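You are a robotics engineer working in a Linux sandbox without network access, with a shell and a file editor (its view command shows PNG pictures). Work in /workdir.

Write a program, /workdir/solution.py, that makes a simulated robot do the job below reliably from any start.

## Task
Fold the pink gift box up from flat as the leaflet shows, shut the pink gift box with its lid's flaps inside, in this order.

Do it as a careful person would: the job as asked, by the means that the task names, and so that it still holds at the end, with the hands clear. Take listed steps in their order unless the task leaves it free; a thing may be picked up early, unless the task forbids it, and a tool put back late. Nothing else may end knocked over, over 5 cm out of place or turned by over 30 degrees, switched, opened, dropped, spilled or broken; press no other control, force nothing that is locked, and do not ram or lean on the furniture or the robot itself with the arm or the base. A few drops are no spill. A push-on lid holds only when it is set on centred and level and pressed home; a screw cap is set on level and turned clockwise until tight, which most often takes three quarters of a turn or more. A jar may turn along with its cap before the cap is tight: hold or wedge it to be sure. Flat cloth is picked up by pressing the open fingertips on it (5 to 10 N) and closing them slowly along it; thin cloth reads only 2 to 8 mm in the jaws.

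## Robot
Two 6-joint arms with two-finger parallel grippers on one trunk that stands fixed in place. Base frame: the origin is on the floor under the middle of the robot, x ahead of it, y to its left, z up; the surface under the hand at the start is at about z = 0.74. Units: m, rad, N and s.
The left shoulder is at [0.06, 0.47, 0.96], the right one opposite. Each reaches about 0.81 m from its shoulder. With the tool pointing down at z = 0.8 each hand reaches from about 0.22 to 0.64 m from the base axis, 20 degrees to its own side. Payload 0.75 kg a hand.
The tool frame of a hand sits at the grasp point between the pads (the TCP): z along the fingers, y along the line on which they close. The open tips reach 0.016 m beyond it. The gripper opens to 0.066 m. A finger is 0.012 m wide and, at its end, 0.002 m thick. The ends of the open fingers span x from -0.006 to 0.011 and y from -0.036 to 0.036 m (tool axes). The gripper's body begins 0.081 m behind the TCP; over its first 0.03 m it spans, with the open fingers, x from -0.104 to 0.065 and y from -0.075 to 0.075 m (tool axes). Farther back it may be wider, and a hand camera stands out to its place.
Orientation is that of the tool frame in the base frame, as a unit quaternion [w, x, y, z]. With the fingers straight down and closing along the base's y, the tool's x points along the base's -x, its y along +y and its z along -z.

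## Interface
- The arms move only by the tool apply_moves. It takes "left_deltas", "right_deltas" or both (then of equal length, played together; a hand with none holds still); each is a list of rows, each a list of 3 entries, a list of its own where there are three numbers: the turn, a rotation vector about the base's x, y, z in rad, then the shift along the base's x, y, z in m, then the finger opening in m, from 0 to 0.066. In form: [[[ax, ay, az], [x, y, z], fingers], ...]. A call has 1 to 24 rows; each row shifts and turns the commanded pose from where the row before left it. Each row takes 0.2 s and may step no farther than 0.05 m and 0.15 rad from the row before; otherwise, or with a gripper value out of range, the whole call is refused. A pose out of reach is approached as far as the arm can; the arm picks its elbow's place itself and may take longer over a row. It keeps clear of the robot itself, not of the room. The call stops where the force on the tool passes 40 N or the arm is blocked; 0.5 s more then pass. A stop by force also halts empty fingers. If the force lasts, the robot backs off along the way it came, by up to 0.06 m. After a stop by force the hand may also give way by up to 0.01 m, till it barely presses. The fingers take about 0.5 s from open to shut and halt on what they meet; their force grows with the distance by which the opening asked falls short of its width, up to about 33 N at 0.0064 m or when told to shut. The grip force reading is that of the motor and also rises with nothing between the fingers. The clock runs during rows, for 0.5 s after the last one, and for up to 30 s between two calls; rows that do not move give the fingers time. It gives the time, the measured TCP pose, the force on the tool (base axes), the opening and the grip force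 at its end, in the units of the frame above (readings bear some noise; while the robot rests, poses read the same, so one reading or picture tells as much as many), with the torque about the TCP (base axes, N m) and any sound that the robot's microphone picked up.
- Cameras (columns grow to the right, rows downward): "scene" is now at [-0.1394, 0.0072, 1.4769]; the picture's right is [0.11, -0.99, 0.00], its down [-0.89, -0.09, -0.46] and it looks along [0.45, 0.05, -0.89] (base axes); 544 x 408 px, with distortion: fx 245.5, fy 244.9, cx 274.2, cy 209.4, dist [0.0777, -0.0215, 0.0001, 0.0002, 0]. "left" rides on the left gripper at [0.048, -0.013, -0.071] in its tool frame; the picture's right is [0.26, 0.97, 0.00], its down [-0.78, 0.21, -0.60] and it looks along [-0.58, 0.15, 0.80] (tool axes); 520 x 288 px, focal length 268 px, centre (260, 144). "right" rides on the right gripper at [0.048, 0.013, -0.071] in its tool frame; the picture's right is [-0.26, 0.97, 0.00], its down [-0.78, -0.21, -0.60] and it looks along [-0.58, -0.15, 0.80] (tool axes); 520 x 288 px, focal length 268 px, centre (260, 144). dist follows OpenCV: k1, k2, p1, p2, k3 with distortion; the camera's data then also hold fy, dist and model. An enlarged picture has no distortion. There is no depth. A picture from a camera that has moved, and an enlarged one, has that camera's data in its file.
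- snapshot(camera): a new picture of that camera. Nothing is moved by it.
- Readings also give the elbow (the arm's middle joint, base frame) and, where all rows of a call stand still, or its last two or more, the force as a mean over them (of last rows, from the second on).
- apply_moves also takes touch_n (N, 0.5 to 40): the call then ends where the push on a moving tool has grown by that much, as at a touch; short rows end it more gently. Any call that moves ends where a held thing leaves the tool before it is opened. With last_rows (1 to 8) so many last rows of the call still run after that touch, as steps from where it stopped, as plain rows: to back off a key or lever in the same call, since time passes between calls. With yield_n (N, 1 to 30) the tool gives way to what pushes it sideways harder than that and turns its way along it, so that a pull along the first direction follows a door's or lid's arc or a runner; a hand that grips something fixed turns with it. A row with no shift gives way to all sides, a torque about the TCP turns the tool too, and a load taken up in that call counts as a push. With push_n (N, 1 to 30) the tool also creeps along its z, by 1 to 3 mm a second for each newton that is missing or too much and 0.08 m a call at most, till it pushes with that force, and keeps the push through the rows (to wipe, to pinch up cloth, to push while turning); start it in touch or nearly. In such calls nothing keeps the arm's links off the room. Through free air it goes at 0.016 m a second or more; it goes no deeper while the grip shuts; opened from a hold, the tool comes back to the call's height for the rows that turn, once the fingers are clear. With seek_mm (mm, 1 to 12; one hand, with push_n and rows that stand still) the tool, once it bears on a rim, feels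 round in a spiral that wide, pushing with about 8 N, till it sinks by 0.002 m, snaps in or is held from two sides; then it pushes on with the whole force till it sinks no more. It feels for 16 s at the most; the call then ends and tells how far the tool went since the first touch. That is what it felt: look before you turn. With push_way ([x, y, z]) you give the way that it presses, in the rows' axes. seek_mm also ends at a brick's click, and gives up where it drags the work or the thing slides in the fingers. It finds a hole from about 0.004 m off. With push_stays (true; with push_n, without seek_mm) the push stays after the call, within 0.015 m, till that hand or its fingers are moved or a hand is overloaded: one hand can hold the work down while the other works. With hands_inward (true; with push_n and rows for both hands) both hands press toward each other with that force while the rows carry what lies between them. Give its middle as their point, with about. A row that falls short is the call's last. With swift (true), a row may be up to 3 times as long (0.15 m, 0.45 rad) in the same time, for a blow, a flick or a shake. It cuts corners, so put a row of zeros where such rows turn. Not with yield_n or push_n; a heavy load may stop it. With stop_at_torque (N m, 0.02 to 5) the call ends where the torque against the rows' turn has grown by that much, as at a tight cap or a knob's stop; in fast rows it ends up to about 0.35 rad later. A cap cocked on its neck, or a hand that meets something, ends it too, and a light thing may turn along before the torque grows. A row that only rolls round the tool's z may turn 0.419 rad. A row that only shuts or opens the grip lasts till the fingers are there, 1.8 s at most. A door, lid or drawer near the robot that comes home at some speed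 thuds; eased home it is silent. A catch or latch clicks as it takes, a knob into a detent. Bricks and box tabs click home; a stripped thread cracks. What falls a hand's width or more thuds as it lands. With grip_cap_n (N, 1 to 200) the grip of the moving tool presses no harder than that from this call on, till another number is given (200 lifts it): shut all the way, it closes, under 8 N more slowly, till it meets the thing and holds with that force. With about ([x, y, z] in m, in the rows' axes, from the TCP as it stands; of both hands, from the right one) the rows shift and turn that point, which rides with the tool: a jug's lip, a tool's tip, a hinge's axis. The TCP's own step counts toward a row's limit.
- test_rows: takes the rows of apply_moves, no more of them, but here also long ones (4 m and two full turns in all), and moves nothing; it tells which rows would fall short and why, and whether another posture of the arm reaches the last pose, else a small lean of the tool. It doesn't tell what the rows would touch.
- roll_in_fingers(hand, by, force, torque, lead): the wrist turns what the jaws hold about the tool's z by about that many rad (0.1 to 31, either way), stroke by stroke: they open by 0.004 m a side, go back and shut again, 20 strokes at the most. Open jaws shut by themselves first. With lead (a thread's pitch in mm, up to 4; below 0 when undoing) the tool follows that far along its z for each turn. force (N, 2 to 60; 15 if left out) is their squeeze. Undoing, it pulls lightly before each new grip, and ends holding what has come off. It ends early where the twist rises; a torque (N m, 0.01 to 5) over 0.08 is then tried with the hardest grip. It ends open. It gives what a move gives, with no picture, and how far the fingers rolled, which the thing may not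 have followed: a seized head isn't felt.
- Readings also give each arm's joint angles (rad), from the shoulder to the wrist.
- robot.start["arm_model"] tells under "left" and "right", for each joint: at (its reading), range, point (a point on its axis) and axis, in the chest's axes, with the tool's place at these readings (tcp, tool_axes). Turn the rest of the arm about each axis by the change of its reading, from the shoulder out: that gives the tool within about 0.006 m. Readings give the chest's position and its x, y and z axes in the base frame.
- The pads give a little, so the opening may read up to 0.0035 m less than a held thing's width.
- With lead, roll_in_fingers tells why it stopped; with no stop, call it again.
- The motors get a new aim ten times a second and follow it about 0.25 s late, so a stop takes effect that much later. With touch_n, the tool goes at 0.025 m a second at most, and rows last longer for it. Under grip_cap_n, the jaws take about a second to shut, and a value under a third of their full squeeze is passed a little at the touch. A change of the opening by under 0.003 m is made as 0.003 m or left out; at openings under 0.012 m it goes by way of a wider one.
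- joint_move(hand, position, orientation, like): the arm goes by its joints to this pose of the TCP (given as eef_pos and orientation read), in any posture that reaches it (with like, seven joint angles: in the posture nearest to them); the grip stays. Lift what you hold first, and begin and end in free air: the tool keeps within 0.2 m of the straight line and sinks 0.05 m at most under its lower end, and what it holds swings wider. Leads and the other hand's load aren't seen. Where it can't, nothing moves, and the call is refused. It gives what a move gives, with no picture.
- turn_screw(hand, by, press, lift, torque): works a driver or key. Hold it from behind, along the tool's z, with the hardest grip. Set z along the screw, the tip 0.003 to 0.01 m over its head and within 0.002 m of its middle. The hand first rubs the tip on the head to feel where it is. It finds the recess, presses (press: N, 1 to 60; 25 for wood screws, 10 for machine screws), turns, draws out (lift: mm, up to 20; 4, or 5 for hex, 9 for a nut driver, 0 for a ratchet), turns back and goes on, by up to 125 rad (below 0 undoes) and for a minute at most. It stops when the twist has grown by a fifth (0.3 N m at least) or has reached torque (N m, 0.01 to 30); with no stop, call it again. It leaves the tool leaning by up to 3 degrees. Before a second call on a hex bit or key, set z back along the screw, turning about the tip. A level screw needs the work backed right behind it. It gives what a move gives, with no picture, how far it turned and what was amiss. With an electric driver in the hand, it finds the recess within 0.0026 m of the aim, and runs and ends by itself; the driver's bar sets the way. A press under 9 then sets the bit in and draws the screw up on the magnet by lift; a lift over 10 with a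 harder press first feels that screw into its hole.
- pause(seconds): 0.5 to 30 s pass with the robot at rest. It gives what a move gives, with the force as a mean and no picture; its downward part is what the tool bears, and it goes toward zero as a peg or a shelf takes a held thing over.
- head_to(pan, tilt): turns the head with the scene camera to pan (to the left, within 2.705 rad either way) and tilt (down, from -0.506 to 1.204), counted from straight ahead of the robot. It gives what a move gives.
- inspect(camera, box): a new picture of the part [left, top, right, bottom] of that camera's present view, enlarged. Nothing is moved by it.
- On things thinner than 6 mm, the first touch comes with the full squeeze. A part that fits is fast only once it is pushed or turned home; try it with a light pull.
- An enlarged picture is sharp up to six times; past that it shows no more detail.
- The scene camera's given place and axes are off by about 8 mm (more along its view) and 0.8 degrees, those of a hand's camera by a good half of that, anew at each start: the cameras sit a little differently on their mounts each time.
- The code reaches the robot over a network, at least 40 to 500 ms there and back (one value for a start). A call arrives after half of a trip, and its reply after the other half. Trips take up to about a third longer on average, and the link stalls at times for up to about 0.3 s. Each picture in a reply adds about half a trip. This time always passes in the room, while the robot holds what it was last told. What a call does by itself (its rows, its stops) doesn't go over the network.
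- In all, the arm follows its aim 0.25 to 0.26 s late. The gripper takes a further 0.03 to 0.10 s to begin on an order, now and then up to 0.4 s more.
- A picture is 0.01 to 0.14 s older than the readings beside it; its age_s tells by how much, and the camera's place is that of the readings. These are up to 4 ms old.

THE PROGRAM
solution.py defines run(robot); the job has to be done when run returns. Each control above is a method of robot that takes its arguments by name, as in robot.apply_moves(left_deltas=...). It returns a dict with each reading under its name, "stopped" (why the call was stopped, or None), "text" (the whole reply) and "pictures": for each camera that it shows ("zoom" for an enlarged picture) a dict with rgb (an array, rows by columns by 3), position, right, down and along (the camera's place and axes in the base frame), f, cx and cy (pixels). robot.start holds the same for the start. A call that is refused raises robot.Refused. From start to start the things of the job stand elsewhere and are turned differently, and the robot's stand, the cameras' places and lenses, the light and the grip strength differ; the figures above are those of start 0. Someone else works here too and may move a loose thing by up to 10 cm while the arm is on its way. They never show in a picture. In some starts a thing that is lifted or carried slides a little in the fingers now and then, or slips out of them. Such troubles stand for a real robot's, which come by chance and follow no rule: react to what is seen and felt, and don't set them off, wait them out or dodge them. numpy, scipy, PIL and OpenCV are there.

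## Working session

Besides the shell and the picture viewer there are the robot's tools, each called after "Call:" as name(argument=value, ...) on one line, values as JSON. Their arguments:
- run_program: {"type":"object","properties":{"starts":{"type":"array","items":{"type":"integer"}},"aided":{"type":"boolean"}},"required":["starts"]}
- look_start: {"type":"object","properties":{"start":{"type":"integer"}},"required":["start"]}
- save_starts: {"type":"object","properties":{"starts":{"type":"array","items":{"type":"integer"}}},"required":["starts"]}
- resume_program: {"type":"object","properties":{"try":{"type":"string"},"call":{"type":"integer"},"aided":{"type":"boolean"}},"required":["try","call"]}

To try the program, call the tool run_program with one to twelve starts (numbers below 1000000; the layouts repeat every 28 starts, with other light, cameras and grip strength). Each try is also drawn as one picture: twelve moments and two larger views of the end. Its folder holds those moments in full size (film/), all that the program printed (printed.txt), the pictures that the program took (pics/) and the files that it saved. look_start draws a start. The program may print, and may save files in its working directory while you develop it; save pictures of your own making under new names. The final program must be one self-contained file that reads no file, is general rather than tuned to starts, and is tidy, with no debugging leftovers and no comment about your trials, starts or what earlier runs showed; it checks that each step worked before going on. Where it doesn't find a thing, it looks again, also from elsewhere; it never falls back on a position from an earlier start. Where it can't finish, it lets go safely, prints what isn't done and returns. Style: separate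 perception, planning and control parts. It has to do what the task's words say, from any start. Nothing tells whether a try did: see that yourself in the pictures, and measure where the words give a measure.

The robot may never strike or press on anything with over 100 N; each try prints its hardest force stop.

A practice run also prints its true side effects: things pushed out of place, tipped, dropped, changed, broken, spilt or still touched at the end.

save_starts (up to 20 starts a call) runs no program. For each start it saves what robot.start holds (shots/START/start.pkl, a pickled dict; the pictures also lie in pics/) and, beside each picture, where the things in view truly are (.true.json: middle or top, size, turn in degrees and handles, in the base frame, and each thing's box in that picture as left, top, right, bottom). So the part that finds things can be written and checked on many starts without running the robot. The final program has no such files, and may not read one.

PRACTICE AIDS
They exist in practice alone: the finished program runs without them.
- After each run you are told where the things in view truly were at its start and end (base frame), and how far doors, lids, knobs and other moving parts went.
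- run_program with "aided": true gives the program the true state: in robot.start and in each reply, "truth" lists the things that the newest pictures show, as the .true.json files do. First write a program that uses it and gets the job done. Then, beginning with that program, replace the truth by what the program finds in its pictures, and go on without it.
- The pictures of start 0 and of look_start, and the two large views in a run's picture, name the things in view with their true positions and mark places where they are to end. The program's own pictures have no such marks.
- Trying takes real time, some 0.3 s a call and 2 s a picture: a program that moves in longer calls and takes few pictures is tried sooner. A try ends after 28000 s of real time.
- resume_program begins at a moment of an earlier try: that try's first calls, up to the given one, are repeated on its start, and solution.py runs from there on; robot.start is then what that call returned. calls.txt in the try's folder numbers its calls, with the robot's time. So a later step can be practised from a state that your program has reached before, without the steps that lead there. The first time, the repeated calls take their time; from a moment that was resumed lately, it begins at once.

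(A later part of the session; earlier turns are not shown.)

Call:
run_program(starts=[0,2,3,4,5,6,7,8], aided=true)

```text
start 0: the program ran to its end; ended at 761 s after 390 calls; force stops 0; side effects: none; picture: runs/064_start0/film.png
truly, at the start (base frame, m): pink gift box middle [0.471, 0.002, 0.741], turned -1.0 degrees; pink gift box left front ear middle [0.356, -0.096, 0.741], turned to -0.0 degrees (shut 90.0, open 0.0); pink gift box inner wall middle [0.468, -0.146, 0.741], turned to 0.0 degrees (shut 90.0, open 0.0); pink gift box wall top middle [0.468, -0.122, 0.741], turned to -0.0 degrees (shut 90.0, open 0.0); pink gift box left back ear middle [0.36, 0.102, 0.741], turned to 0.0 degrees (shut 90.0, open 0.0); pink gift box front wall middle [0.469, -0.097, 0.741], turned to -0.0 degrees (shut 90.0, open 0.0); pink gift box left lid wing middle [0.372, 0.198, 0.741], turned to 0.0 degrees (shut 90.0, open 0.0); pink gift box left side middle [0.358, 0.004, 0.741], turned to 0.0 degrees (shut 90.0, open 0.0); pink gift box back wall middle [0.473, 0.1, 0.741], turned to -0.0 degrees (shut 90.0, open 0.0); pink gift box lid middle [0.475, 0.193, 0.741], turned to 0.0 degrees (shut 90.0, open 0.0); pink gift box right front ear middle [0.582, -0.101, 0.741], turned to -0.0 degrees (shut 90.0, open 0.0); pink gift box lid flap middle [0.477, 0.281, 0.741], turned to 0.0 degrees (shut 90.0, open 0.0); pink gift box right side middle [0.584, -0.001, 0.741], turned to 0.0 degrees (shut 90.0, open 0.0); pink gift box right back ear middle [0.586, 0.097, 0.741], turned to 0.0 degrees (shut 90.0, open 0.0); pink gift box right lid wing middle [0.579, 0.193, 0.741], turned to 0.0 degrees (shut 90.0, open 0.0); leaflet middle [0.743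, -0.09, 0.873], turned -89.0 degrees
truly, at the end (base frame, m): pink gift box middle [0.426, -0.033, 0.742], turned 5.0 degrees; pink gift box lid middle [0.408, 0.158, 0.742], turned to -0.1 degrees (shut 90.0, open 0.0); pink gift box left lid wing middle [0.305, 0.151, 0.742], turned to 1.2 degrees (shut 90.0, open 0.0); pink gift box left back ear middle [0.345, 0.036, 0.769], turned to 82.5 degrees (shut 90.0, open 0.0); pink gift box lid flap middle [0.399, 0.246, 0.742], turned to 0.5 degrees (shut 90.0, open 0.0); pink gift box back wall middle [0.416, 0.065, 0.742], turned to 0.0 degrees (shut 90.0, open 0.0); pink gift box right back ear middle [0.494, 0.057, 0.769], turned to 67.3 degrees (shut 90.0, open 0.0); pink gift box right lid wing middle [0.51, 0.17, 0.742], turned to 1.3 degrees (shut 90.0, open 0.0); pink gift box wall top middle [0.436, -0.14, 0.776], turned to 29.5 degrees (shut 90.0, open 0.0); pink gift box inner wall middle [0.434, -0.125, 0.793], turned to 62.3 degrees (shut 90.0, open 0.0); pink gift box left side middle [0.329, -0.042, 0.762], turned to 73.9 degrees (shut 90.0, open 0.0); pink gift box left front ear middle [0.362, -0.115, 0.77], turned to 84.0 degrees (shut 90.0, open 0.0); pink gift box front wall middle [0.434, -0.124, 0.757], turned to 46.2 degrees (shut 90.0, open 0.0); pink gift box right side middle [0.523, -0.024, 0.762], turned to 72.6 degrees (shut 90.0, open 0.0); pink gift box right front ear middle [0.505, -0.103, 0.77], turned to 82.3 degrees (shut 90.0, open 0.0); leaflet middle [0.743, -0.09, 0.873], turned -89.0 degrees
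truly, parts that move: pink gift box left front ear turns from 90 (shut) to 0 (open) degrees: -0 at the start, -1.6 to 153.1 on the way, 84 at the end; pink gift box inner wall turns from 90 (shut) to 0 (open) degrees: 0 at the start, 0 to 112.5 on the way, 62.3 at the end; pink gift box wall top turns from 90 (shut) to 0 (open) degrees: -0 at the start, -0.3 to 98.8 on the way, 29.5 at the end; pink gift box left back ear turns from 90 (shut) to 0 (open) degrees: 0 at the start, -1.6 to 150.8 on the way, 82.5 at the end; pink gift box front wall turns from 90 (shut) to 0 (open) degrees: -0 at the start, -3.1 to 91.7 on the way, 46.2 at the end; pink gift box left lid wing turns from 90 (shut) to 0 (open) degrees: 0 at the start, -1.4 to 1.2 on the way, 1.2 at the end; pink gift box left side turns from 90 (shut) to 0 (open) degrees: 0 at the start, 0 to 135.6 on the way, 73.9 at the end; pink gift box back wall turns from 90 (shut) to 0 (open) degrees: -0 at the start, -4.2 to 6 on the way, 0 at the end
Not done: rolling the front wall in, and all that comes after it.

start 2: the program ran to its end; ended at 705 s after 381 calls; force stops 0; side effects: none; picture: runs/064_start2/film.png
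truly, at the start (base frame, m): pink gift box middle [0.483, -0.078, 0.741], turned -177.0 degrees; pink gift box right lid wing middle [0.39, -0.278, 0.741], turned to 0.0 degrees (shut 90.0, open 0.0); pink gift box lid middle [0.493, -0.269, 0.741], turned to 0.0 degrees (shut 90.0, open 0.0); pink gift box right back ear middle [0.375, -0.182, 0.741], turned to 0.0 degrees (shut 90.0, open 0.0); pink gift box lid flap middle [0.498, -0.358, 0.741], turned to 0.0 degrees (shut 90.0, open 0.0); pink gift box back wall middle [0.488, -0.176, 0.741], turned to -0.0 degrees (shut 90.0, open 0.0); pink gift box right side middle [0.37, -0.084, 0.741], turned to 0.0 degrees (shut 90.0, open 0.0); pink gift box left lid wing middle [0.596, -0.267, 0.741], turned to 0.0 degrees (shut 90.0, open 0.0); pink gift box left back ear middle [0.601, -0.17, 0.741], turned to 0.0 degrees (shut 90.0, open 0.0); pink gift box right front ear middle [0.364, 0.016, 0.741], turned to -0.0 degrees (shut 90.0, open 0.0); pink gift box left side middle [0.596, -0.072, 0.741], turned to 0.0 degrees (shut 90.0, open 0.0); pink gift box inner wall middle [0.475, 0.069, 0.741], turned to 0.0 degrees (shut 90.0, open 0.0); pink gift box wall top middle [0.476, 0.045, 0.741], turned to -0.0 degrees (shut 90.0, open 0.0); pink gift box front wall middle [0.477, 0.02, 0.741], turned to -0.0 degrees (shut 90.0, open 0.0); leaflet middle [0.725, -0.051, 0.873], turned -85.0 degrees; pink gift box left front ear middle [0.59, 0.028, 0.741], turned to -0.0 degrees (shut 90.0, open 0.0)
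truly, at the end (base frame, m): pink gift box middle [0.427, 0.022, 0.741], turned 179.0 degrees; pink gift box lid middle [0.422, -0.169, 0.741], turned to -0.0 degrees (shut 90.0, open 0.0); pink gift box right lid wing middle [0.319, -0.169, 0.742], turned to 0.6 degrees (shut 90.0, open 0.0); pink gift box right back ear middle [0.35, -0.051, 0.769], turned to 84.2 degrees (shut 90.0, open 0.0); pink gift box back wall middle [0.424, -0.076, 0.741], turned to -0.0 degrees (shut 90.0, open 0.0); pink gift box lid flap middle [0.42, -0.257, 0.742], turned to 0.5 degrees (shut 90.0, open 0.0); pink gift box left back ear middle [0.499, -0.056, 0.769], turned to 82.4 degrees (shut 90.0, open 0.0); pink gift box left lid wing middle [0.525, -0.174, 0.742], turned to 1.0 degrees (shut 90.0, open 0.0); pink gift box inner wall middle [0.429, 0.12, 0.801], turned to 41.1 degrees (shut 90.0, open 0.0); pink gift box right side middle [0.329, 0.025, 0.762], turned to 73.4 degrees (shut 90.0, open 0.0); pink gift box wall top middle [0.429, 0.127, 0.779], turned to 18.6 degrees (shut 90.0, open 0.0); pink gift box front wall middle [0.429, 0.112, 0.759], turned to 51.8 degrees (shut 90.0, open 0.0); pink gift box right front ear middle [0.357, 0.1, 0.77], turned to 84.5 degrees (shut 90.0, open 0.0); blue vent cap middle [0.495, 0.51, 0.748], turned -90.0 degrees; pink gift box left side middle [0.524, 0.02, 0.762], turned to 73.1 degrees (shut 90.0, open 0.0); pink gift box left front ear middle [0.501, 0.098, 0.77], turned to 80.4 degrees (shut 90.0, open 0.0)
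truly, parts that move: pink gift box right lid wing turns from 90 (shut) to 0 (open) degrees: 0 at the start, -0.8 to 0.6 on the way, 0.6 at the end; pink gift box lid turns from 90 (shut) to 0 (open) degrees: 0 at the start, -0.1 to 11.9 on the way, -0 at the end; pink gift box right back ear turns from 90 (shut) to 0 (open) degrees: 0 at the start, -2.1 to 155.4 on the way, 84.2 at the end; pink gift box lid flap turns from 90 (shut) to 0 (open) degrees: 0 at the start, 0 to 0.5 on the way, 0.5 at the end; pink gift box back wall turns from 90 (shut) to 0 (open) degrees: -0 at the start, -4.2 to 11.3 on the way, -0 at the end; pink gift box right side turns from 90 (shut) to 0 (open) degrees: 0 at the start, 0 to 136 on the way, 73.4 at the end; pink gift box left lid wing turns from 90 (shut) to 0 (open) degrees: 0 at the start, 0 to 14.8 on the way, 1 at the end; pink gift box left back ear turns from 90 (shut) to 0 (open) degrees: 0 at the start, -0.4 to 150.6 on the way, 82.4 at the end
Not done: rolling the front wall in, and all that comes after it.

start 3: the program ran to its end; ended at 784 s after 381 calls; force stops 0; side effects: none; picture: runs/064_start3/film.png
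truly, at the start (base frame, m): pink gift box middle [0.467, -0.048, 0.741], turned 0.0 degrees; pink gift box left front ear middle [0.355, -0.149, 0.741], turned to -0.0 degrees (shut 90.0, open 0.0); pink gift box left lid wing middle [0.363, 0.145, 0.741], turned to 0.0 degrees (shut 90.0, open 0.0); pink gift box left back ear middle [0.354, 0.049, 0.741], turned to 0.0 degrees (shut 90.0, open 0.0); pink gift box inner wall middle [0.468, -0.196, 0.741], turned to 0.0 degrees (shut 90.0, open 0.0); pink gift box wall top middle [0.468, -0.171, 0.741], turned to -0.0 degrees (shut 90.0, open 0.0); pink gift box front wall middle [0.468, -0.146, 0.741], turned to -0.0 degrees (shut 90.0, open 0.0); pink gift box lid middle [0.466, 0.143, 0.741], turned to 0.0 degrees (shut 90.0, open 0.0); pink gift box left side middle [0.354, -0.049, 0.741], turned to 0.0 degrees (shut 90.0, open 0.0); pink gift box back wall middle [0.467, 0.05, 0.741], turned to -0.0 degrees (shut 90.0, open 0.0); pink gift box lid flap middle [0.466, 0.232, 0.741], turned to 0.0 degrees (shut 90.0, open 0.0); pink gift box right front ear middle [0.581, -0.148, 0.741], turned to -0.0 degrees (shut 90.0, open 0.0); pink gift box right lid wing middle [0.57, 0.147, 0.741], turned to 0.0 degrees (shut 90.0, open 0.0); pink gift box right side middle [0.581, -0.047, 0.741], turned to 0.0 degrees (shut 90.0, open 0.0); pink gift box right back ear middle [0.58, 0.05, 0.741], turned to 0.0 degrees (shut 90.0, open 0.0)
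truly, at the end (base frame, m): pink gift box middle [0.414, -0.029, 0.741], turned -1.0 degrees; pink gift box lid middle [0.417, 0.163, 0.741], turned to 0.0 degrees (shut 90.0, open 0.0); pink gift box left lid wing middle [0.314, 0.167, 0.742], turned to 0.4 degrees (shut 90.0, open 0.0); pink gift box left back ear middle [0.341, 0.048, 0.769], turned to 84.2 degrees (shut 90.0, open 0.0); pink gift box back wall middle [0.415, 0.07, 0.741], turned to -0.0 degrees (shut 90.0, open 0.0); pink gift box lid flap middle [0.418, 0.251, 0.742], turned to 0.3 degrees (shut 90.0, open 0.0); pink gift box right back ear middle [0.49, 0.047, 0.769], turned to 80.8 degrees (shut 90.0, open 0.0); pink gift box right lid wing middle [0.52, 0.164, 0.742], turned to 1.0 degrees (shut 90.0, open 0.0); pink gift box inner wall middle [0.412, -0.128, 0.801], turned to 43.5 degrees (shut 90.0, open 0.0); pink gift box wall top middle [0.412, -0.133, 0.779], turned to 13.8 degrees (shut 90.0, open 0.0); pink gift box left side middle [0.316, -0.027, 0.762], turned to 73.6 degrees (shut 90.0, open 0.0); pink gift box front wall middle [0.413, -0.119, 0.759], turned to 51.7 degrees (shut 90.0, open 0.0); pink gift box right side middle [0.512, -0.03, 0.762], turned to 73.2 degrees (shut 90.0, open 0.0); pink gift box left front ear middle [0.341, -0.103, 0.77], turned to 84.1 degrees (shut 90.0, open 0.0); pink gift box right front ear middle [0.485, -0.106, 0.77], turned to 82.5 degrees (shut 90.0, open 0.0); leaflet middle [0.737, 0.015, 0.873], turned -88.0 degrees
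truly, parts that move: pink gift box left front ear turns from 90 (shut) to 0 (open) degrees: -0 at the start, -1.4 to 152.7 on the way, 84.1 at the end; pink gift box left lid wing turns from 90 (shut) to 0 (open) degrees: 0 at the start, -1.5 to 0.4 on the way, 0.4 at the end; pink gift box left back ear turns from 90 (shut) to 0 (open) degrees: 0 at the start, -1.5 to 154.1 on the way, 84.2 at the end; pink gift box inner wall turns from 90 (shut) to 0 (open) degrees: 0 at the start, 0 to 111 on the way, 43.5 at the end; pink gift box wall top turns from 90 (shut) to 0 (open) degrees: -0 at the start, -8.6 to 98.6 on the way, 13.8 at the end; pink gift box front wall turns from 90 (shut) to 0 (open) degrees: -0 at the start, -4.5 to 91.6 on the way, 51.7 at the end; pink gift box lid turns from 90 (shut) to 0 (open) degrees: 0 at the start, -0.2 to 11.1 on the way, 0 at the end; pink gift box left side turns from 90 (shut) to 0 (open) degrees: 0 at the start, 0 to 135.5 on the way, 73.6 at the end
Not done: rolling the front wall in, and all that comes after it.

start 4: the program ran to its end; ended at 707 s after 386 calls; force stops 0; side effects: none; picture: runs/064_start4/film.png
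truly, at the start (base frame, m): pink gift box middle [0.491, -0.042, 0.741], turned 4.0 degrees; pink gift box left back ear middle [0.371, 0.048, 0.741], turned to 0.0 degrees (shut 90.0, open 0.0); pink gift box left lid wing middle [0.374, 0.145, 0.741], turned to 0.0 degrees (shut 90.0, open 0.0); pink gift box left front ear middle [0.385, -0.15, 0.741], turned to -0.0 degrees (shut 90.0, open 0.0); pink gift box left side middle [0.378, -0.05, 0.741], turned to 0.0 degrees (shut 90.0, open 0.0); pink gift box back wall middle [0.484, 0.056, 0.741], turned to -0.0 degrees (shut 90.0, open 0.0); pink gift box lid middle [0.477, 0.149, 0.741], turned to 0.0 degrees (shut 90.0, open 0.0); pink gift box front wall middle [0.498, -0.14, 0.741], turned to -0.0 degrees (shut 90.0, open 0.0); pink gift box wall top middle [0.5, -0.165, 0.741], turned to -0.0 degrees (shut 90.0, open 0.0); pink gift box lid flap middle [0.471, 0.237, 0.741], turned to 0.0 degrees (shut 90.0, open 0.0); pink gift box inner wall middle [0.501, -0.189, 0.741], turned to 0.0 degrees (shut 90.0, open 0.0)
truly, at the end (base frame, m): pink gift box middle [0.423, -0.021, 0.741], turned 5.0 degrees; pink gift box lid middle [0.405, 0.169, 0.742], turned to -0.0 degrees (shut 90.0, open 0.0); pink gift box left back ear middle [0.34, 0.047, 0.77], turned to 83.8 degrees (shut 90.0, open 0.0); pink gift box left lid wing middle [0.302, 0.162, 0.742], turned to 0.2 degrees (shut 90.0, open 0.0); pink gift box back wall middle [0.413, 0.077, 0.742], turned to 0.0 degrees (shut 90.0, open 0.0); pink gift box lid flap middle [0.396, 0.257, 0.742], turned to 0.4 degrees (shut 90.0, open 0.0); pink gift box right back ear middle [0.49, 0.063, 0.769], turned to 80.3 degrees (shut 90.0, open 0.0);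 pink gift box right lid wing middle [0.507, 0.182, 0.742], turned to 1.0 degrees (shut 90.0, open 0.0); pink gift box inner wall middle [0.432, -0.116, 0.801], turned to 40.2 degrees (shut 90.0, open 0.0); pink gift box wall top middle [0.433, -0.125, 0.779], turned to 25.3 degrees (shut 90.0, open 0.0); pink gift box left side middle [0.324, -0.031, 0.762], turned to 69.4 degrees (shut 90.0, open 0.0); pink gift box left front ear middle [0.357, -0.104, 0.771], turned to 84.0 degrees (shut 90.0, open 0.0); pink gift box front wall middle [0.431, -0.111, 0.759], turned to 51.6 degrees (shut 90.0, open 0.0); pink gift box right side middle [0.52, -0.012, 0.762], turned to 72.6 degrees (shut 90.0, open 0.0); pink gift box right front ear middle [0.502, -0.091, 0.77], turned to 82.7 degrees (shut 90.0, open 0.0); leaflet middle [0.747, 0.009, 0.873], turned -90.0 degrees
truly, parts that move: pink gift box left back ear turns from 90 (shut) to 0 (open) degrees: 0 at the start, -1 to 154.7 on the way, 83.8 at the end; pink gift box left lid wing turns from 90 (shut) to 0 (open) degrees: 0 at the start, -1.5 to 0.3 on the way, 0.2 at the end; pink gift box left front ear turns from 90 (shut) to 0 (open) degrees: -0 at the start, -1 to 153.8 on the way, 84 at the end; pink gift box left side turns from 90 (shut) to 0 (open) degrees: 0 at the start, 0 to 135.1 on the way, 69.4 at the end; pink gift box back wall turns from 90 (shut) to 0 (open) degrees: -0 at the start, -4.1 to 4.8 on the way, 0 at the end; pink gift box lid turns from 90 (shut) to 0 (open) degrees: 0 at the start, -0.9 to 11.2 on the way, -0 at the end; pink gift box front wall turns from 90 (shut) to 0 (open) degrees: -0 at the start, -2.9 to 91.6 on the way, 51.6 at the end; pink gift box wall top turns from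 90 (shut) to 0 (open) degrees: -0 at the start, -0.2 to 98.7 on the way, 25.3 at the end
Not done: rolling the front wall in, and all that comes after it.

start 5: the program ran to its end; ended at 683 s after 387 calls; force stops 0; side effects: none; picture: runs/064_start5/film.png
truly, at the start (base frame, m): pink gift box middle [0.48, -0.045, 0.741], turned -2.0 degrees; pink gift box left front ear middle [0.363, -0.141, 0.741], turned to -0.0 degrees (shut 90.0, open 0.0); pink gift box inner wall middle [0.474, -0.193, 0.741], turned to 0.0 degrees (shut 90.0, open 0.0); pink gift box left back ear middle [0.371, 0.057, 0.741], turned to 0.0 degrees (shut 90.0, open 0.0); pink gift box wall top middle [0.475, -0.168, 0.741], turned to -0.0 degrees (shut 90.0, open 0.0); pink gift box front wall middle [0.476, -0.143, 0.741], turned to -0.0 degrees (shut 90.0, open 0.0); pink gift box left side middle [0.367, -0.041, 0.741], turned to 0.0 degrees (shut 90.0, open 0.0); pink gift box left lid wing middle [0.384, 0.153, 0.741], turned to 0.0 degrees (shut 90.0, open 0.0); pink gift box back wall middle [0.484, 0.053, 0.741], turned to -0.0 degrees (shut 90.0, open 0.0); pink gift box lid middle [0.488, 0.146, 0.741], turned to 0.0 degrees (shut 90.0, open 0.0); pink gift box right front ear middle [0.589, -0.15, 0.741], turned to -0.0 degrees (shut 90.0, open 0.0); pink gift box lid flap middle [0.491, 0.235, 0.741], turned to 0.0 degrees (shut 90.0, open 0.0); pink gift box right side middle [0.593, -0.05, 0.741], turned to 0.0 degrees (shut 90.0, open 0.0)
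truly, at the end (base frame, m): pink gift box middle [0.417, -0.018, 0.741], turned 7.0 degrees; pink gift box lid middle [0.394, 0.172, 0.742], turned to 0.0 degrees (shut 90.0, open 0.0); pink gift box left lid wing middle [0.291, 0.162, 0.742], turned to 0.3 degrees (shut 90.0, open 0.0); pink gift box left back ear middle [0.334, 0.049, 0.769], turned to 82.7 degrees (shut 90.0, open 0.0); pink gift box back wall middle [0.405, 0.08, 0.741], turned to -0.0 degrees (shut 90.0, open 0.0); pink gift box lid flap middle [0.383, 0.26, 0.742], turned to 0.4 degrees (shut 90.0, open 0.0); pink gift box right back ear middle [0.483, 0.068, 0.769], turned to 79.4 degrees (shut 90.0, open 0.0); pink gift box right lid wing middle [0.496, 0.187, 0.742], turned to 1.4 degrees (shut 90.0, open 0.0); pink gift box left side middle [0.32, -0.03, 0.762], turned to 72.8 degrees (shut 90.0, open 0.0); pink gift box wall top middle [0.431, -0.124, 0.777], turned to 32.0 degrees (shut 90.0, open 0.0); pink gift box inner wall middle [0.429, -0.107, 0.793], turned to 62.8 degrees (shut 90.0, open 0.0); pink gift box left front ear middle [0.355, -0.102, 0.77], turned to 84.2 degrees (shut 90.0, open 0.0); pink gift box right side middle [0.515, -0.006, 0.762], turned to 72.3 degrees (shut 90.0, open 0.0); pink gift box front wall middle [0.429, -0.109, 0.757], turned to 47.4 degrees (shut 90.0, open 0.0); pink gift box right front ear middle [0.499, -0.086, 0.77], turned to 81.2 degrees (shut 90.0, open 0.0); leaflet middle [0.74, -0.005, 0.873], turned -90.0 degrees
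truly, parts that move: pink gift box left front ear turns from 90 (shut) to 0 (open) degrees: -0 at the start, -0.5 to 154.5 on the way, 84.2 at the end; pink gift box inner wall turns from 90 (shut) to 0 (open) degrees: 0 at the start, 0 to 110.1 on the way, 62.8 at the end; pink gift box left back ear turns from 90 (shut) to 0 (open) degrees: 0 at the start, -0.5 to 152.1 on the way, 82.7 at the end; pink gift box wall top turns from 90 (shut) to 0 (open) degrees: -0 at the start, -0 to 98.7 on the way, 32 at the end; pink gift box front wall turns from 90 (shut) to 0 (open) degrees: -0 at the start, -2.1 to 91.7 on the way, 47.4 at the end; pink gift box left side turns from 90 (shut) to 0 (open) degrees: 0 at the start, 0 to 134.6 on the way, 72.8 at the end; pink gift box left lid wing turns from 90 (shut) to 0 (open) degrees: 0 at the start, -1.4 to 0.5 on the way, 0.3 at the end; pink gift box back wall turns from 90 (shut) to 0 (open) degrees: -0 at the start, -4.4 to 9.1 on the way, -0 at the end
Not done: rolling the front wall in, and all that comes after it.

start 6: the program ran to its end; ended at 683 s after 391 calls; force stops 0; side effects: none; picture: runs/064_start6/film.png
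truly, at the start (base frame, m): pink gift box middle [0.472, -0.111, 0.741], turned -1.0 degrees; pink gift box left lid wing middle [0.372, 0.085, 0.741], turned to 0.0 degrees (shut 90.0, open 0.0); pink gift box left back ear middle [0.36, -0.011, 0.741], turned to 0.0 degrees (shut 90.0, open 0.0); pink gift box lid middle [0.475, 0.08, 0.741], turned to 0.0 degrees (shut 90.0, open 0.0); pink gift box back wall middle [0.473, -0.013, 0.741], turned to -0.0 degrees (shut 90.0, open 0.0); pink gift box left front ear middle [0.357, -0.209, 0.741], turned to -0.0 degrees (shut 90.0, open 0.0); pink gift box left side middle [0.358, -0.109, 0.741], turned to 0.0 degrees (shut 90.0, open 0.0); pink gift box lid flap middle [0.477, 0.169, 0.741], turned to 0.0 degrees (shut 90.0, open 0.0); pink gift box wall top middle [0.469, -0.234, 0.741], turned to -0.0 degrees (shut 90.0, open 0.0); pink gift box inner wall middle [0.469, -0.258, 0.741], turned to 0.0 degrees (shut 90.0, open 0.0); pink gift box front wall middle [0.47, -0.209, 0.741], turned to -0.0 degrees (shut 90.0, open 0.0); pink gift box right lid wing middle [0.578, 0.081, 0.741], turned to 0.0 degrees (shut 90.0, open 0.0); pink gift box right back ear middle [0.586, -0.015, 0.741], turned to 0.0 degrees (shut 90.0, open 0.0); pink gift box right front ear middle [0.583, -0.213, 0.741], turned to -0.0 degrees (shut 90.0, open 0.0); pink gift box right side middle [0.585, -0.113, 0.741], turned to 0.0 degrees (shut 90.0, open 0.0); leaflet middle [0.727, 0.0, 0.873], turned -90.0 degrees
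truly, at the end (base frame, m): pink gift box middle [0.415, -0.044, 0.742], turned 6.0 degrees; pink gift box lid middle [0.396, 0.146, 0.742], turned to 0.0 degrees (shut 90.0, open 0.0); pink gift box lid flap middle [0.388, 0.235, 0.742], turned to 0.5 degrees (shut 90.0, open 0.0); pink gift box left lid wing middle [0.293, 0.139, 0.742], turned to 0.5 degrees (shut 90.0, open 0.0); pink gift box left back ear middle [0.333, 0.025, 0.769], turned to 82.7 degrees (shut 90.0, open 0.0); pink gift box back wall middle [0.405, 0.054, 0.742], turned to -0.0 degrees (shut 90.0, open 0.0); pink gift box right lid wing middle [0.499, 0.159, 0.742], turned to 1.1 degrees (shut 90.0, open 0.0); pink gift box right back ear middle [0.483, 0.044, 0.769], turned to 70.6 degrees (shut 90.0, open 0.0); pink gift box wall top middle [0.425, -0.147, 0.779], turned to 25.9 degrees (shut 90.0, open 0.0); pink gift box inner wall middle [0.423, -0.129, 0.791], turned to 76.2 degrees (shut 90.0, open 0.0); pink gift box left front ear middle [0.351, -0.127, 0.77], turned to 84.0 degrees (shut 90.0, open 0.0); pink gift box front wall middle [0.424, -0.134, 0.759], turned to 52.0 degrees (shut 90.0, open 0.0); pink gift box left side middle [0.318, -0.053, 0.762], turned to 73.1 degrees (shut 90.0, open 0.0); pink gift box right side middle [0.512, -0.034, 0.762], turned to 72.3 degrees (shut 90.0, open 0.0); pink gift box right front ear middle [0.495, -0.114, 0.77], turned to 80.4 degrees (shut 90.0, open 0.0); leaflet middle [0.727, 0.0, 0.873], turned -90.0 degrees
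truly, parts that move: pink gift box left lid wing turns from 90 (shut) to 0 (open) degrees: 0 at the start, -1.5 to 0.7 on the way, 0.5 at the end; pink gift box left back ear turns from 90 (shut) to 0 (open) degrees: 0 at the start, -0.6 to 152.5 on the way, 82.7 at the end; pink gift box lid turns from 90 (shut) to 0 (open) degrees: 0 at the start, -0.9 to 11.9 on the way, 0 at the end; pink gift box back wall turns from 90 (shut) to 0 (open) degrees: -0 at the start, -4.4 to 6.3 on the way, -0 at the end; pink gift box left front ear turns from 90 (shut) to 0 (open) degrees: -0 at the start, -0.6 to 153.4 on the way, 84 at the end; pink gift box left side turns from 90 (shut) to 0 (open) degrees: 0 at the start, 0 to 134.7 on the way, 73.1 at the end; pink gift box lid flap turns from 90 (shut) to 0 (open) degrees: 0 at the start, 0 to 0.5 on the way, 0.5 at the end; pink gift box wall top turns from 90 (shut) to 0 (open) degrees: -0 at the start, -5.5 to 98.7 on the way, 25.9 at the end
Not done: rolling the front wall in, and all that comes after it.

start 7: the program ran to its end; ended at 753 s after 385 calls; force stops 0; side effects: none; picture: runs/064_start7/film.png
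truly, at the start (base frame, m): pink gift box middle [0.457, -0.088, 0.741], turned 1.0 degrees; pink gift box left front ear middle [0.346, -0.191, 0.741], turned to -0.0 degrees (shut 90.0, open 0.0); pink gift box inner wall middle [0.461, -0.235, 0.741], turned to 0.0 degrees (shut 90.0, open 0.0); pink gift box wall top middle [0.46, -0.211, 0.741], turned to -0.0 degrees (shut 90.0, open 0.0); pink gift box left back ear middle [0.342, 0.007, 0.741], turned to 0.0 degrees (shut 90.0, open 0.0); pink gift box front wall middle [0.459, -0.186, 0.741], turned to -0.0 degrees (shut 90.0, open 0.0); pink gift box left lid wing middle [0.349, 0.104, 0.741], turned to 0.0 degrees (shut 90.0, open 0.0); pink gift box left side middle [0.344, -0.09, 0.741], turned to 0.0 degrees (shut 90.0, open 0.0); pink gift box back wall middle [0.454, 0.011, 0.741], turned to -0.0 degrees (shut 90.0, open 0.0); pink gift box lid middle [0.452, 0.104, 0.741], turned to -0.0 degrees (shut 90.0, open 0.0); pink gift box right front ear middle [0.572, -0.185, 0.741], turned to -0.0 degrees (shut 90.0, open 0.0); pink gift box lid flap middle [0.45, 0.192, 0.741], turned to 0.0 degrees (shut 90.0, open 0.0); pink gift box right side middle [0.57, -0.085, 0.741], turned to 0.0 degrees (shut 90.0, open 0.0); pink gift box right lid wing middle [0.555, 0.109, 0.741], turned to 0.0 degrees (shut 90.0, open 0.0); pink gift box right back ear middle [0.567, 0.013, 0.741], turned to 0.0 degrees (shut 90.0, open 0.0)
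truly, at the end (base frame, m): pink gift box middle [0.416, -0.029, 0.742], turned 3.0 degrees; pink gift box lid middle [0.407, 0.162, 0.742], turned to -0.0 degrees (shut 90.0, open 0.0); pink gift box left lid wing middle [0.303, 0.16, 0.742], turned to 0.2 degrees (shut 90.0, open 0.0); pink gift box left back ear middle [0.335, 0.043, 0.77], turned to 83.4 degrees (shut 90.0, open 0.0); pink gift box lid flap middle [0.402, 0.25, 0.742], turned to 0.4 degrees (shut 90.0, open 0.0); pink gift box back wall middle [0.411, 0.069, 0.742], turned to 0.0 degrees (shut 90.0, open 0.0); pink gift box right back ear middle [0.487, 0.051, 0.769], turned to 81.8 degrees (shut 90.0, open 0.0); pink gift box right lid wing middle [0.51, 0.169, 0.742], turned to 1.1 degrees (shut 90.0, open 0.0); pink gift box inner wall middle [0.42, -0.124, 0.801], turned to 42.9 degrees (shut 90.0, open 0.0); pink gift box wall top middle [0.421, -0.133, 0.779], turned to 23.0 degrees (shut 90.0, open 0.0); pink gift box left side middle [0.316, -0.034, 0.762], turned to 68.5 degrees (shut 90.0, open 0.0); pink gift box front wall middle [0.42, -0.119, 0.759], turned to 51.7 degrees (shut 90.0, open 0.0); pink gift box left front ear middle [0.345, -0.109, 0.771], turned to 84.1 degrees (shut 90.0, open 0.0); pink gift box right side middle [0.513, -0.025, 0.762], turned to 72.8 degrees (shut 90.0, open 0.0); pink gift box right front ear middle [0.491, -0.102, 0.77], turned to 83.3 degrees (shut 90.0, open 0.0); blue vent cap middle [0.495, 0.51, 0.748], turned -90.0 degrees
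truly, parts that move: pink gift box left front ear turns from 90 (shut) to 0 (open) degrees: -0 at the start, -0.5 to 153.2 on the way, 84.1 at the end; pink gift box inner wall turns from 90 (shut) to 0 (open) degrees: 0 at the start, 0 to 111.1 on the way, 42.9 at the end; pink gift box wall top turns from 90 (shut) to 0 (open) degrees: -0 at the start, -0.2 to 98.7 on the way, 23 at the end; pink gift box left back ear turns from 90 (shut) to 0 (open) degrees: 0 at the start, -0.5 to 154.3 on the way, 83.4 at the end; pink gift box front wall turns from 90 (shut) to 0 (open) degrees: -0 at the start, -4.4 to 91.6 on the way, 51.7 at the end; pink gift box left lid wing turns from 90 (shut) to 0 (open) degrees: 0 at the start, -1.5 to 0.4 on the way, 0.2 at the end; pink gift box left side turns from 90 (shut) to 0 (open) degrees: 0 at the start, 0 to 134.6 on the way, 68.5 at the end; pink gift box back wall turns from 90 (shut) to 0 (open) degrees: -0 at the start, -3.7 to 6.2 on the way, 0 at the end
Not done: rolling the front wall in, and all that comes after it.

start 8: the program ran to its end; ended at 792 s after 388 calls; force stops 0; side effects: none; picture: runs/064_start8/film.png
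truly, at the start (base frame, m): pink gift box middle [0.472, -0.006, 0.741], turned -13.0 degrees; pink gift box left lid wing middle [0.417, 0.207, 0.741], turned to 0.0 degrees (shut 90.0, open 0.0); pink gift box left back ear middle [0.385, 0.115, 0.741], turned to 0.0 degrees (shut 90.0, open 0.0); pink gift box lid middle [0.517, 0.18, 0.741], turned to 0.0 degrees (shut 90.0, open 0.0); pink gift box back wall middle [0.495, 0.09, 0.741], turned to -0.0 degrees (shut 90.0, open 0.0); pink gift box left side middle [0.362, 0.021, 0.741], turned to 0.0 degrees (shut 90.0, open 0.0); pink gift box lid flap middle [0.537, 0.267, 0.741], turned to 0.0 degrees (shut 90.0, open 0.0); pink gift box left front ear middle [0.339, -0.077, 0.741], turned to 0.0 degrees (shut 90.0, open 0.0); pink gift box inner wall middle [0.438, -0.149, 0.741], turned to 0.0 degrees (shut 90.0, open 0.0); pink gift box right lid wing middle [0.618, 0.159, 0.741], turned to 0.0 degrees (shut 90.0, open 0.0); pink gift box wall top middle [0.444, -0.125, 0.741], turned to -0.0 degrees (shut 90.0, open 0.0); pink gift box front wall middle [0.449, -0.101, 0.741], turned to -0.0 degrees (shut 90.0, open 0.0); pink gift box right back ear middle [0.605, 0.063, 0.741], turned to 0.0 degrees (shut 90.0, open 0.0); pink gift box right side middle [0.582, -0.032, 0.741], turned to 0.0 degrees (shut 90.0, open 0.0); pink gift box right front ear middle [0.559, -0.129, 0.741], turned to -0.0 degrees (shut 90.0, open 0.0); leaflet middle [0.741, 0.02, 0.873], turned -90.0 degrees
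truly, at the end (base frame, m): pink gift box middle [0.415, -0.022, 0.741], turned 4.0 degrees; pink gift box lid middle [0.402, 0.169, 0.742], turned to -0.0 degrees (shut 90.0, open 0.0); pink gift box left back ear middle [0.335, 0.05, 0.769], turned to 81.8 degrees (shut 90.0, open 0.0); pink gift box left lid wing middle [0.299, 0.165, 0.742], turned to 0.0 degrees (shut 90.0, open 0.0); pink gift box back wall middle [0.408, 0.076, 0.742], turned to 0.0 degrees (shut 90.0, open 0.0); pink gift box lid flap middle [0.397, 0.257, 0.742], turned to 0.4 degrees (shut 90.0, open 0.0); pink gift box right back ear middle [0.484, 0.06, 0.769], turned to 80.7 degrees (shut 90.0, open 0.0); pink gift box right lid wing middle [0.505, 0.178, 0.742], turned to 1.3 degrees (shut 90.0, open 0.0); pink gift box left side middle [0.317, -0.028, 0.762], turned to 73.7 degrees (shut 90.0, open 0.0); pink gift box wall top middle [0.421, -0.126, 0.778], turned to 34.8 degrees (shut 90.0, open 0.0); pink gift box inner wall middle [0.42, -0.112, 0.796], turned to 49.7 degrees (shut 90.0, open 0.0); pink gift box right side middle [0.512, -0.016, 0.762], turned to 73.2 degrees (shut 90.0, open 0.0); pink gift box front wall middle [0.42, -0.112, 0.758], turned to 50.1 degrees (shut 90.0, open 0.0); pink gift box left front ear middle [0.348, -0.102, 0.77], turned to 84.6 degrees (shut 90.0, open 0.0); pink gift box right front ear middle [0.491, -0.094, 0.77], turned to 81.8 degrees (shut 90.0, open 0.0); leaflet middle [0.741, 0.02, 0.873], turned -90.0 degrees
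truly, parts that move: pink gift box left lid wing turns from 90 (shut) to 0 (open) degrees: 0 at the start, -1.5 to 0.3 on the way, 0 at the end; pink gift box left back ear turns from 90 (shut) to 0 (open) degrees: 0 at the start, -0.9 to 149.2 on the way, 81.8 at the end; pink gift box lid turns from 90 (shut) to 0 (open) degrees: 0 at the start, -0.3 to 11.4 on the way, -0 at the end; pink gift box back wall turns from 90 (shut) to 0 (open) degrees: -0 at the start, -3.6 to 10.6 on the way, 0 at the end; pink gift box left side turns from 90 (shut) to 0 (open) degrees: 0 at the start, 0 to 134.9 on the way, 73.7 at the end; pink gift box lid flap turns from 90 (shut) to 0 (open) degrees: 0 at the start, 0 to 0.5 on the way, 0.4 at the end; pink gift box left front ear turns from 90 (shut) to 0 (open) degrees: 0 at the start, -0.8 to 154.7 on the way, 84.6 at the end; pink gift box inner wall turns from 90 (shut) to 0 (open) degrees: 0 at the start, 0 to 108.7 on the way, 49.7 at the end
Not done: rolling the front wall in, and all that comes after it.
```

```bash
cd /workdir; dev/o 64 0; for s in 2 3 4 5 6 7 8; do dev/o 64 $s | grep -A100 'raising the front wall' ; echo; done
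```

```text
#### runs/064_start0
0 == finding the box t=0
45 cal [-1.8 -0.3  0.5  3.2 -1.6 -2.3] [-0.2 -0.1  0.4 -1.7  1.9 -0.8] edge 317 469 -3
50  seen 471 2 -1.3  
50 == raising the sides t=101
94  seen 421 13 -0.9   NS=74 FS=20
94 == raising the far side t=176
128  seen 393 55 -0.6   FS=72
128 == turning in the far back ear t=246
150  seen 393 52 -1.3   FBE=82
150 == turning in the near back ear t=286
174  seen 392 52 -1.3   NBE=83
174 == turning in the far front ear t=334
207  seen 392 -49 0.9   FFE=82
207 == turning in the near front ear t=389
231  seen 389 -48 0.3   NFE=84
231 == raising the front wall t=437
265  seen 426 -43 0.6   WT=1(saw 9) FW=42
265 == rolling the front wall in t=494
307  seen 426 -47 1.6   IW=57(saw 101) WT=51(saw 3) NFE=84(saw 90) FW=51(saw 59) FFE=83(saw 90) FBE=67 NS=78 FS=79
307 == rolling the front wall in t=574
349  seen 425 -38 3.8   IW=62(saw 72) WT=30(saw 18) NFE=84(saw 90) FFE=81(saw 90) NS=74 FS=73
349 == rolling the front wall in t=668
390  seen 426 -33 5.6   IW=62(saw 73) WT=30(saw 14) NFE=84(saw 89) FW=46 FFE=82(saw 90)
390 == rolling the front wall in t=760
390 end t=760
231 == raising the front wall t=421
265  seen 417 43 -0.6   WT=1(saw 8) FW=42
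265 == rolling the front wall in t=476
303  seen 422 40 -0.9   NS=78 IW=56(saw 102) WT=52(saw 4) NFE=85(saw 90) FW=52(saw 58) FFE=84(saw 90) FS=78
303 == rolling the front wall in t=547
344  seen 425 34 -0.6   NS=74 IW=60(saw 102) WT=23(saw 36) NFE=85(saw 90) FW=52(saw 90) FFE=80(saw 90) FS=73
344 == rolling the front wall in t=632
381  seen 427 22 -1.6   IW=41(saw 102) WT=19(saw 81) FW=52(saw 45) FFE=80(saw 90)
381 == rolling the front wall in t=704
381 end t=704

232 == raising the front wall t=465
266  seen 411 -39 -1.3   WT=1(saw 7) FW=40
266 == rolling the front wall in t=526
305  seen 409 -41 -1.3   IW=58(saw 0) WT=51(saw 104) FW=51 FFE=86 NS=80 FS=79
305 == rolling the front wall in t=613
344  seen 415 -33 0.0   IW=44(saw -1) WT=14(saw 58) FFE=82 NS=74 FS=73
344 == rolling the front wall in t=701
381  seen 414 -29 -0.9   IW=44(saw -1) WT=14(saw 56)
381 == rolling the front wall in t=782
381 end t=782

231 == raising the front wall t=412
265  seen 424 -41 1.9   WT=1(saw 7) FW=41
265 == rolling the front wall in t=466
303  seen 422 -40 2.8   NFE=85(saw 90) IW=57(saw 101) WT=51(saw 3) FW=51(saw 58) NS=78 FFE=86(saw 90) FS=78
303 == rolling the front wall in t=536
345  seen 421 -19 4.1   NFE=84(saw 89) IW=49(saw 101) WT=36(saw -2) NS=73 FFE=83(saw 90) FS=73
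345 == rolling the front wall in t=623
386  seen 423 -21 5.3   IW=40(saw 101) WT=25(saw 108) FW=52(saw 46) NS=69 FFE=83(saw 90)
386 == rolling the front wall in t=706
386 end t=706

229 == raising the front wall t=388
263  seen 424 -33 1.9   WT=1(saw 7) FW=40
263 == rolling the front wall in t=439
304  seen 427 -32 2.2   IW=58(saw -0) WT=51(saw 103) FW=51 FFE=85(saw 81) NS=78 FS=78
304 == rolling the front wall in t=516
346  seen 425 -20 5.0   IW=63(saw -1) WT=35(saw 97) FW=46(saw 39) FFE=81 NS=73 FS=72
346 == rolling the front wall in t=598
387  seen 417 -18 6.9   IW=63(saw -1) WT=32(saw 94) FW=47(saw 42)
387 == rolling the front wall in t=682
387 end t=682

231 == raising the front wall t=396
265  seen 420 -40 2.5   WT=1(saw 7) FW=40
265 == rolling the front wall in t=448
302  seen 426 -38 4.4   IW=57(saw 101) NFE=84(saw 90) WT=51(saw 3) FW=51(saw 58) NS=78 FFE=84(saw 90) FS=78
302 == rolling the front wall in t=515
338  seen 431 -31 5.6   IW=44(saw 101) NFE=84(saw 89) WT=18(saw 81) FW=52(saw 45) NS=71 FFE=80(saw 90) FS=72
338 == rolling the front wall in t=584
391  seen 415 -44 5.6   IW=76(saw 102) NFE=84(saw 90) WT=26(saw -3) FW=52(saw 56) FFE=80(saw 90) FBE=71
391 == rolling the front wall in t=683
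391 end t=683

228 == raising the front wall t=443
262  seen 422 -43 1.6   WT=1(saw 7) FW=40
262 == rolling the front wall in t=502
300  seen 427 -43 2.5   IW=57(saw 1) WT=52(saw 100) FW=51 NS=78 FFE=86 FS=78
300 == rolling the front wall in t=582
336  seen 432 -33 5.6   IW=43(saw 0) WT=24(saw 66) NS=69 FFE=83 FS=73
336 == rolling the front wall in t=658
350  track 415 -42 0.3  ERR 4 0 0.8
385  seen 416 -29 2.8   IW=43(saw -0) WT=23(saw 64)
385 == rolling the front wall in t=752
385 end t=752

230 == raising the front wall t=453
264  seen 413 -42 2.2   WT=1(saw 7) FW=41
264 == rolling the front wall in t=513
305  seen 415 -40 1.6   IW=58(saw 101) WT=51(saw 4) FW=52(saw 58) NFE=85(saw 90) FFE=84(saw 90) NS=79 FS=79
305 == rolling the front wall in t=604
346  seen 412 -38 2.8   IW=63(saw 101) WT=35(saw -9) FW=52(saw 57) NFE=85(saw 90) FFE=82(saw 90) NS=74 FS=73
346 == rolling the front wall in t=696
388  seen 415 -22 3.8   IW=50(saw 97) WT=35(saw -13) NFE=85(saw 89) FFE=82(saw 90)
388 == rolling the front wall in t=791
388 end t=791
```

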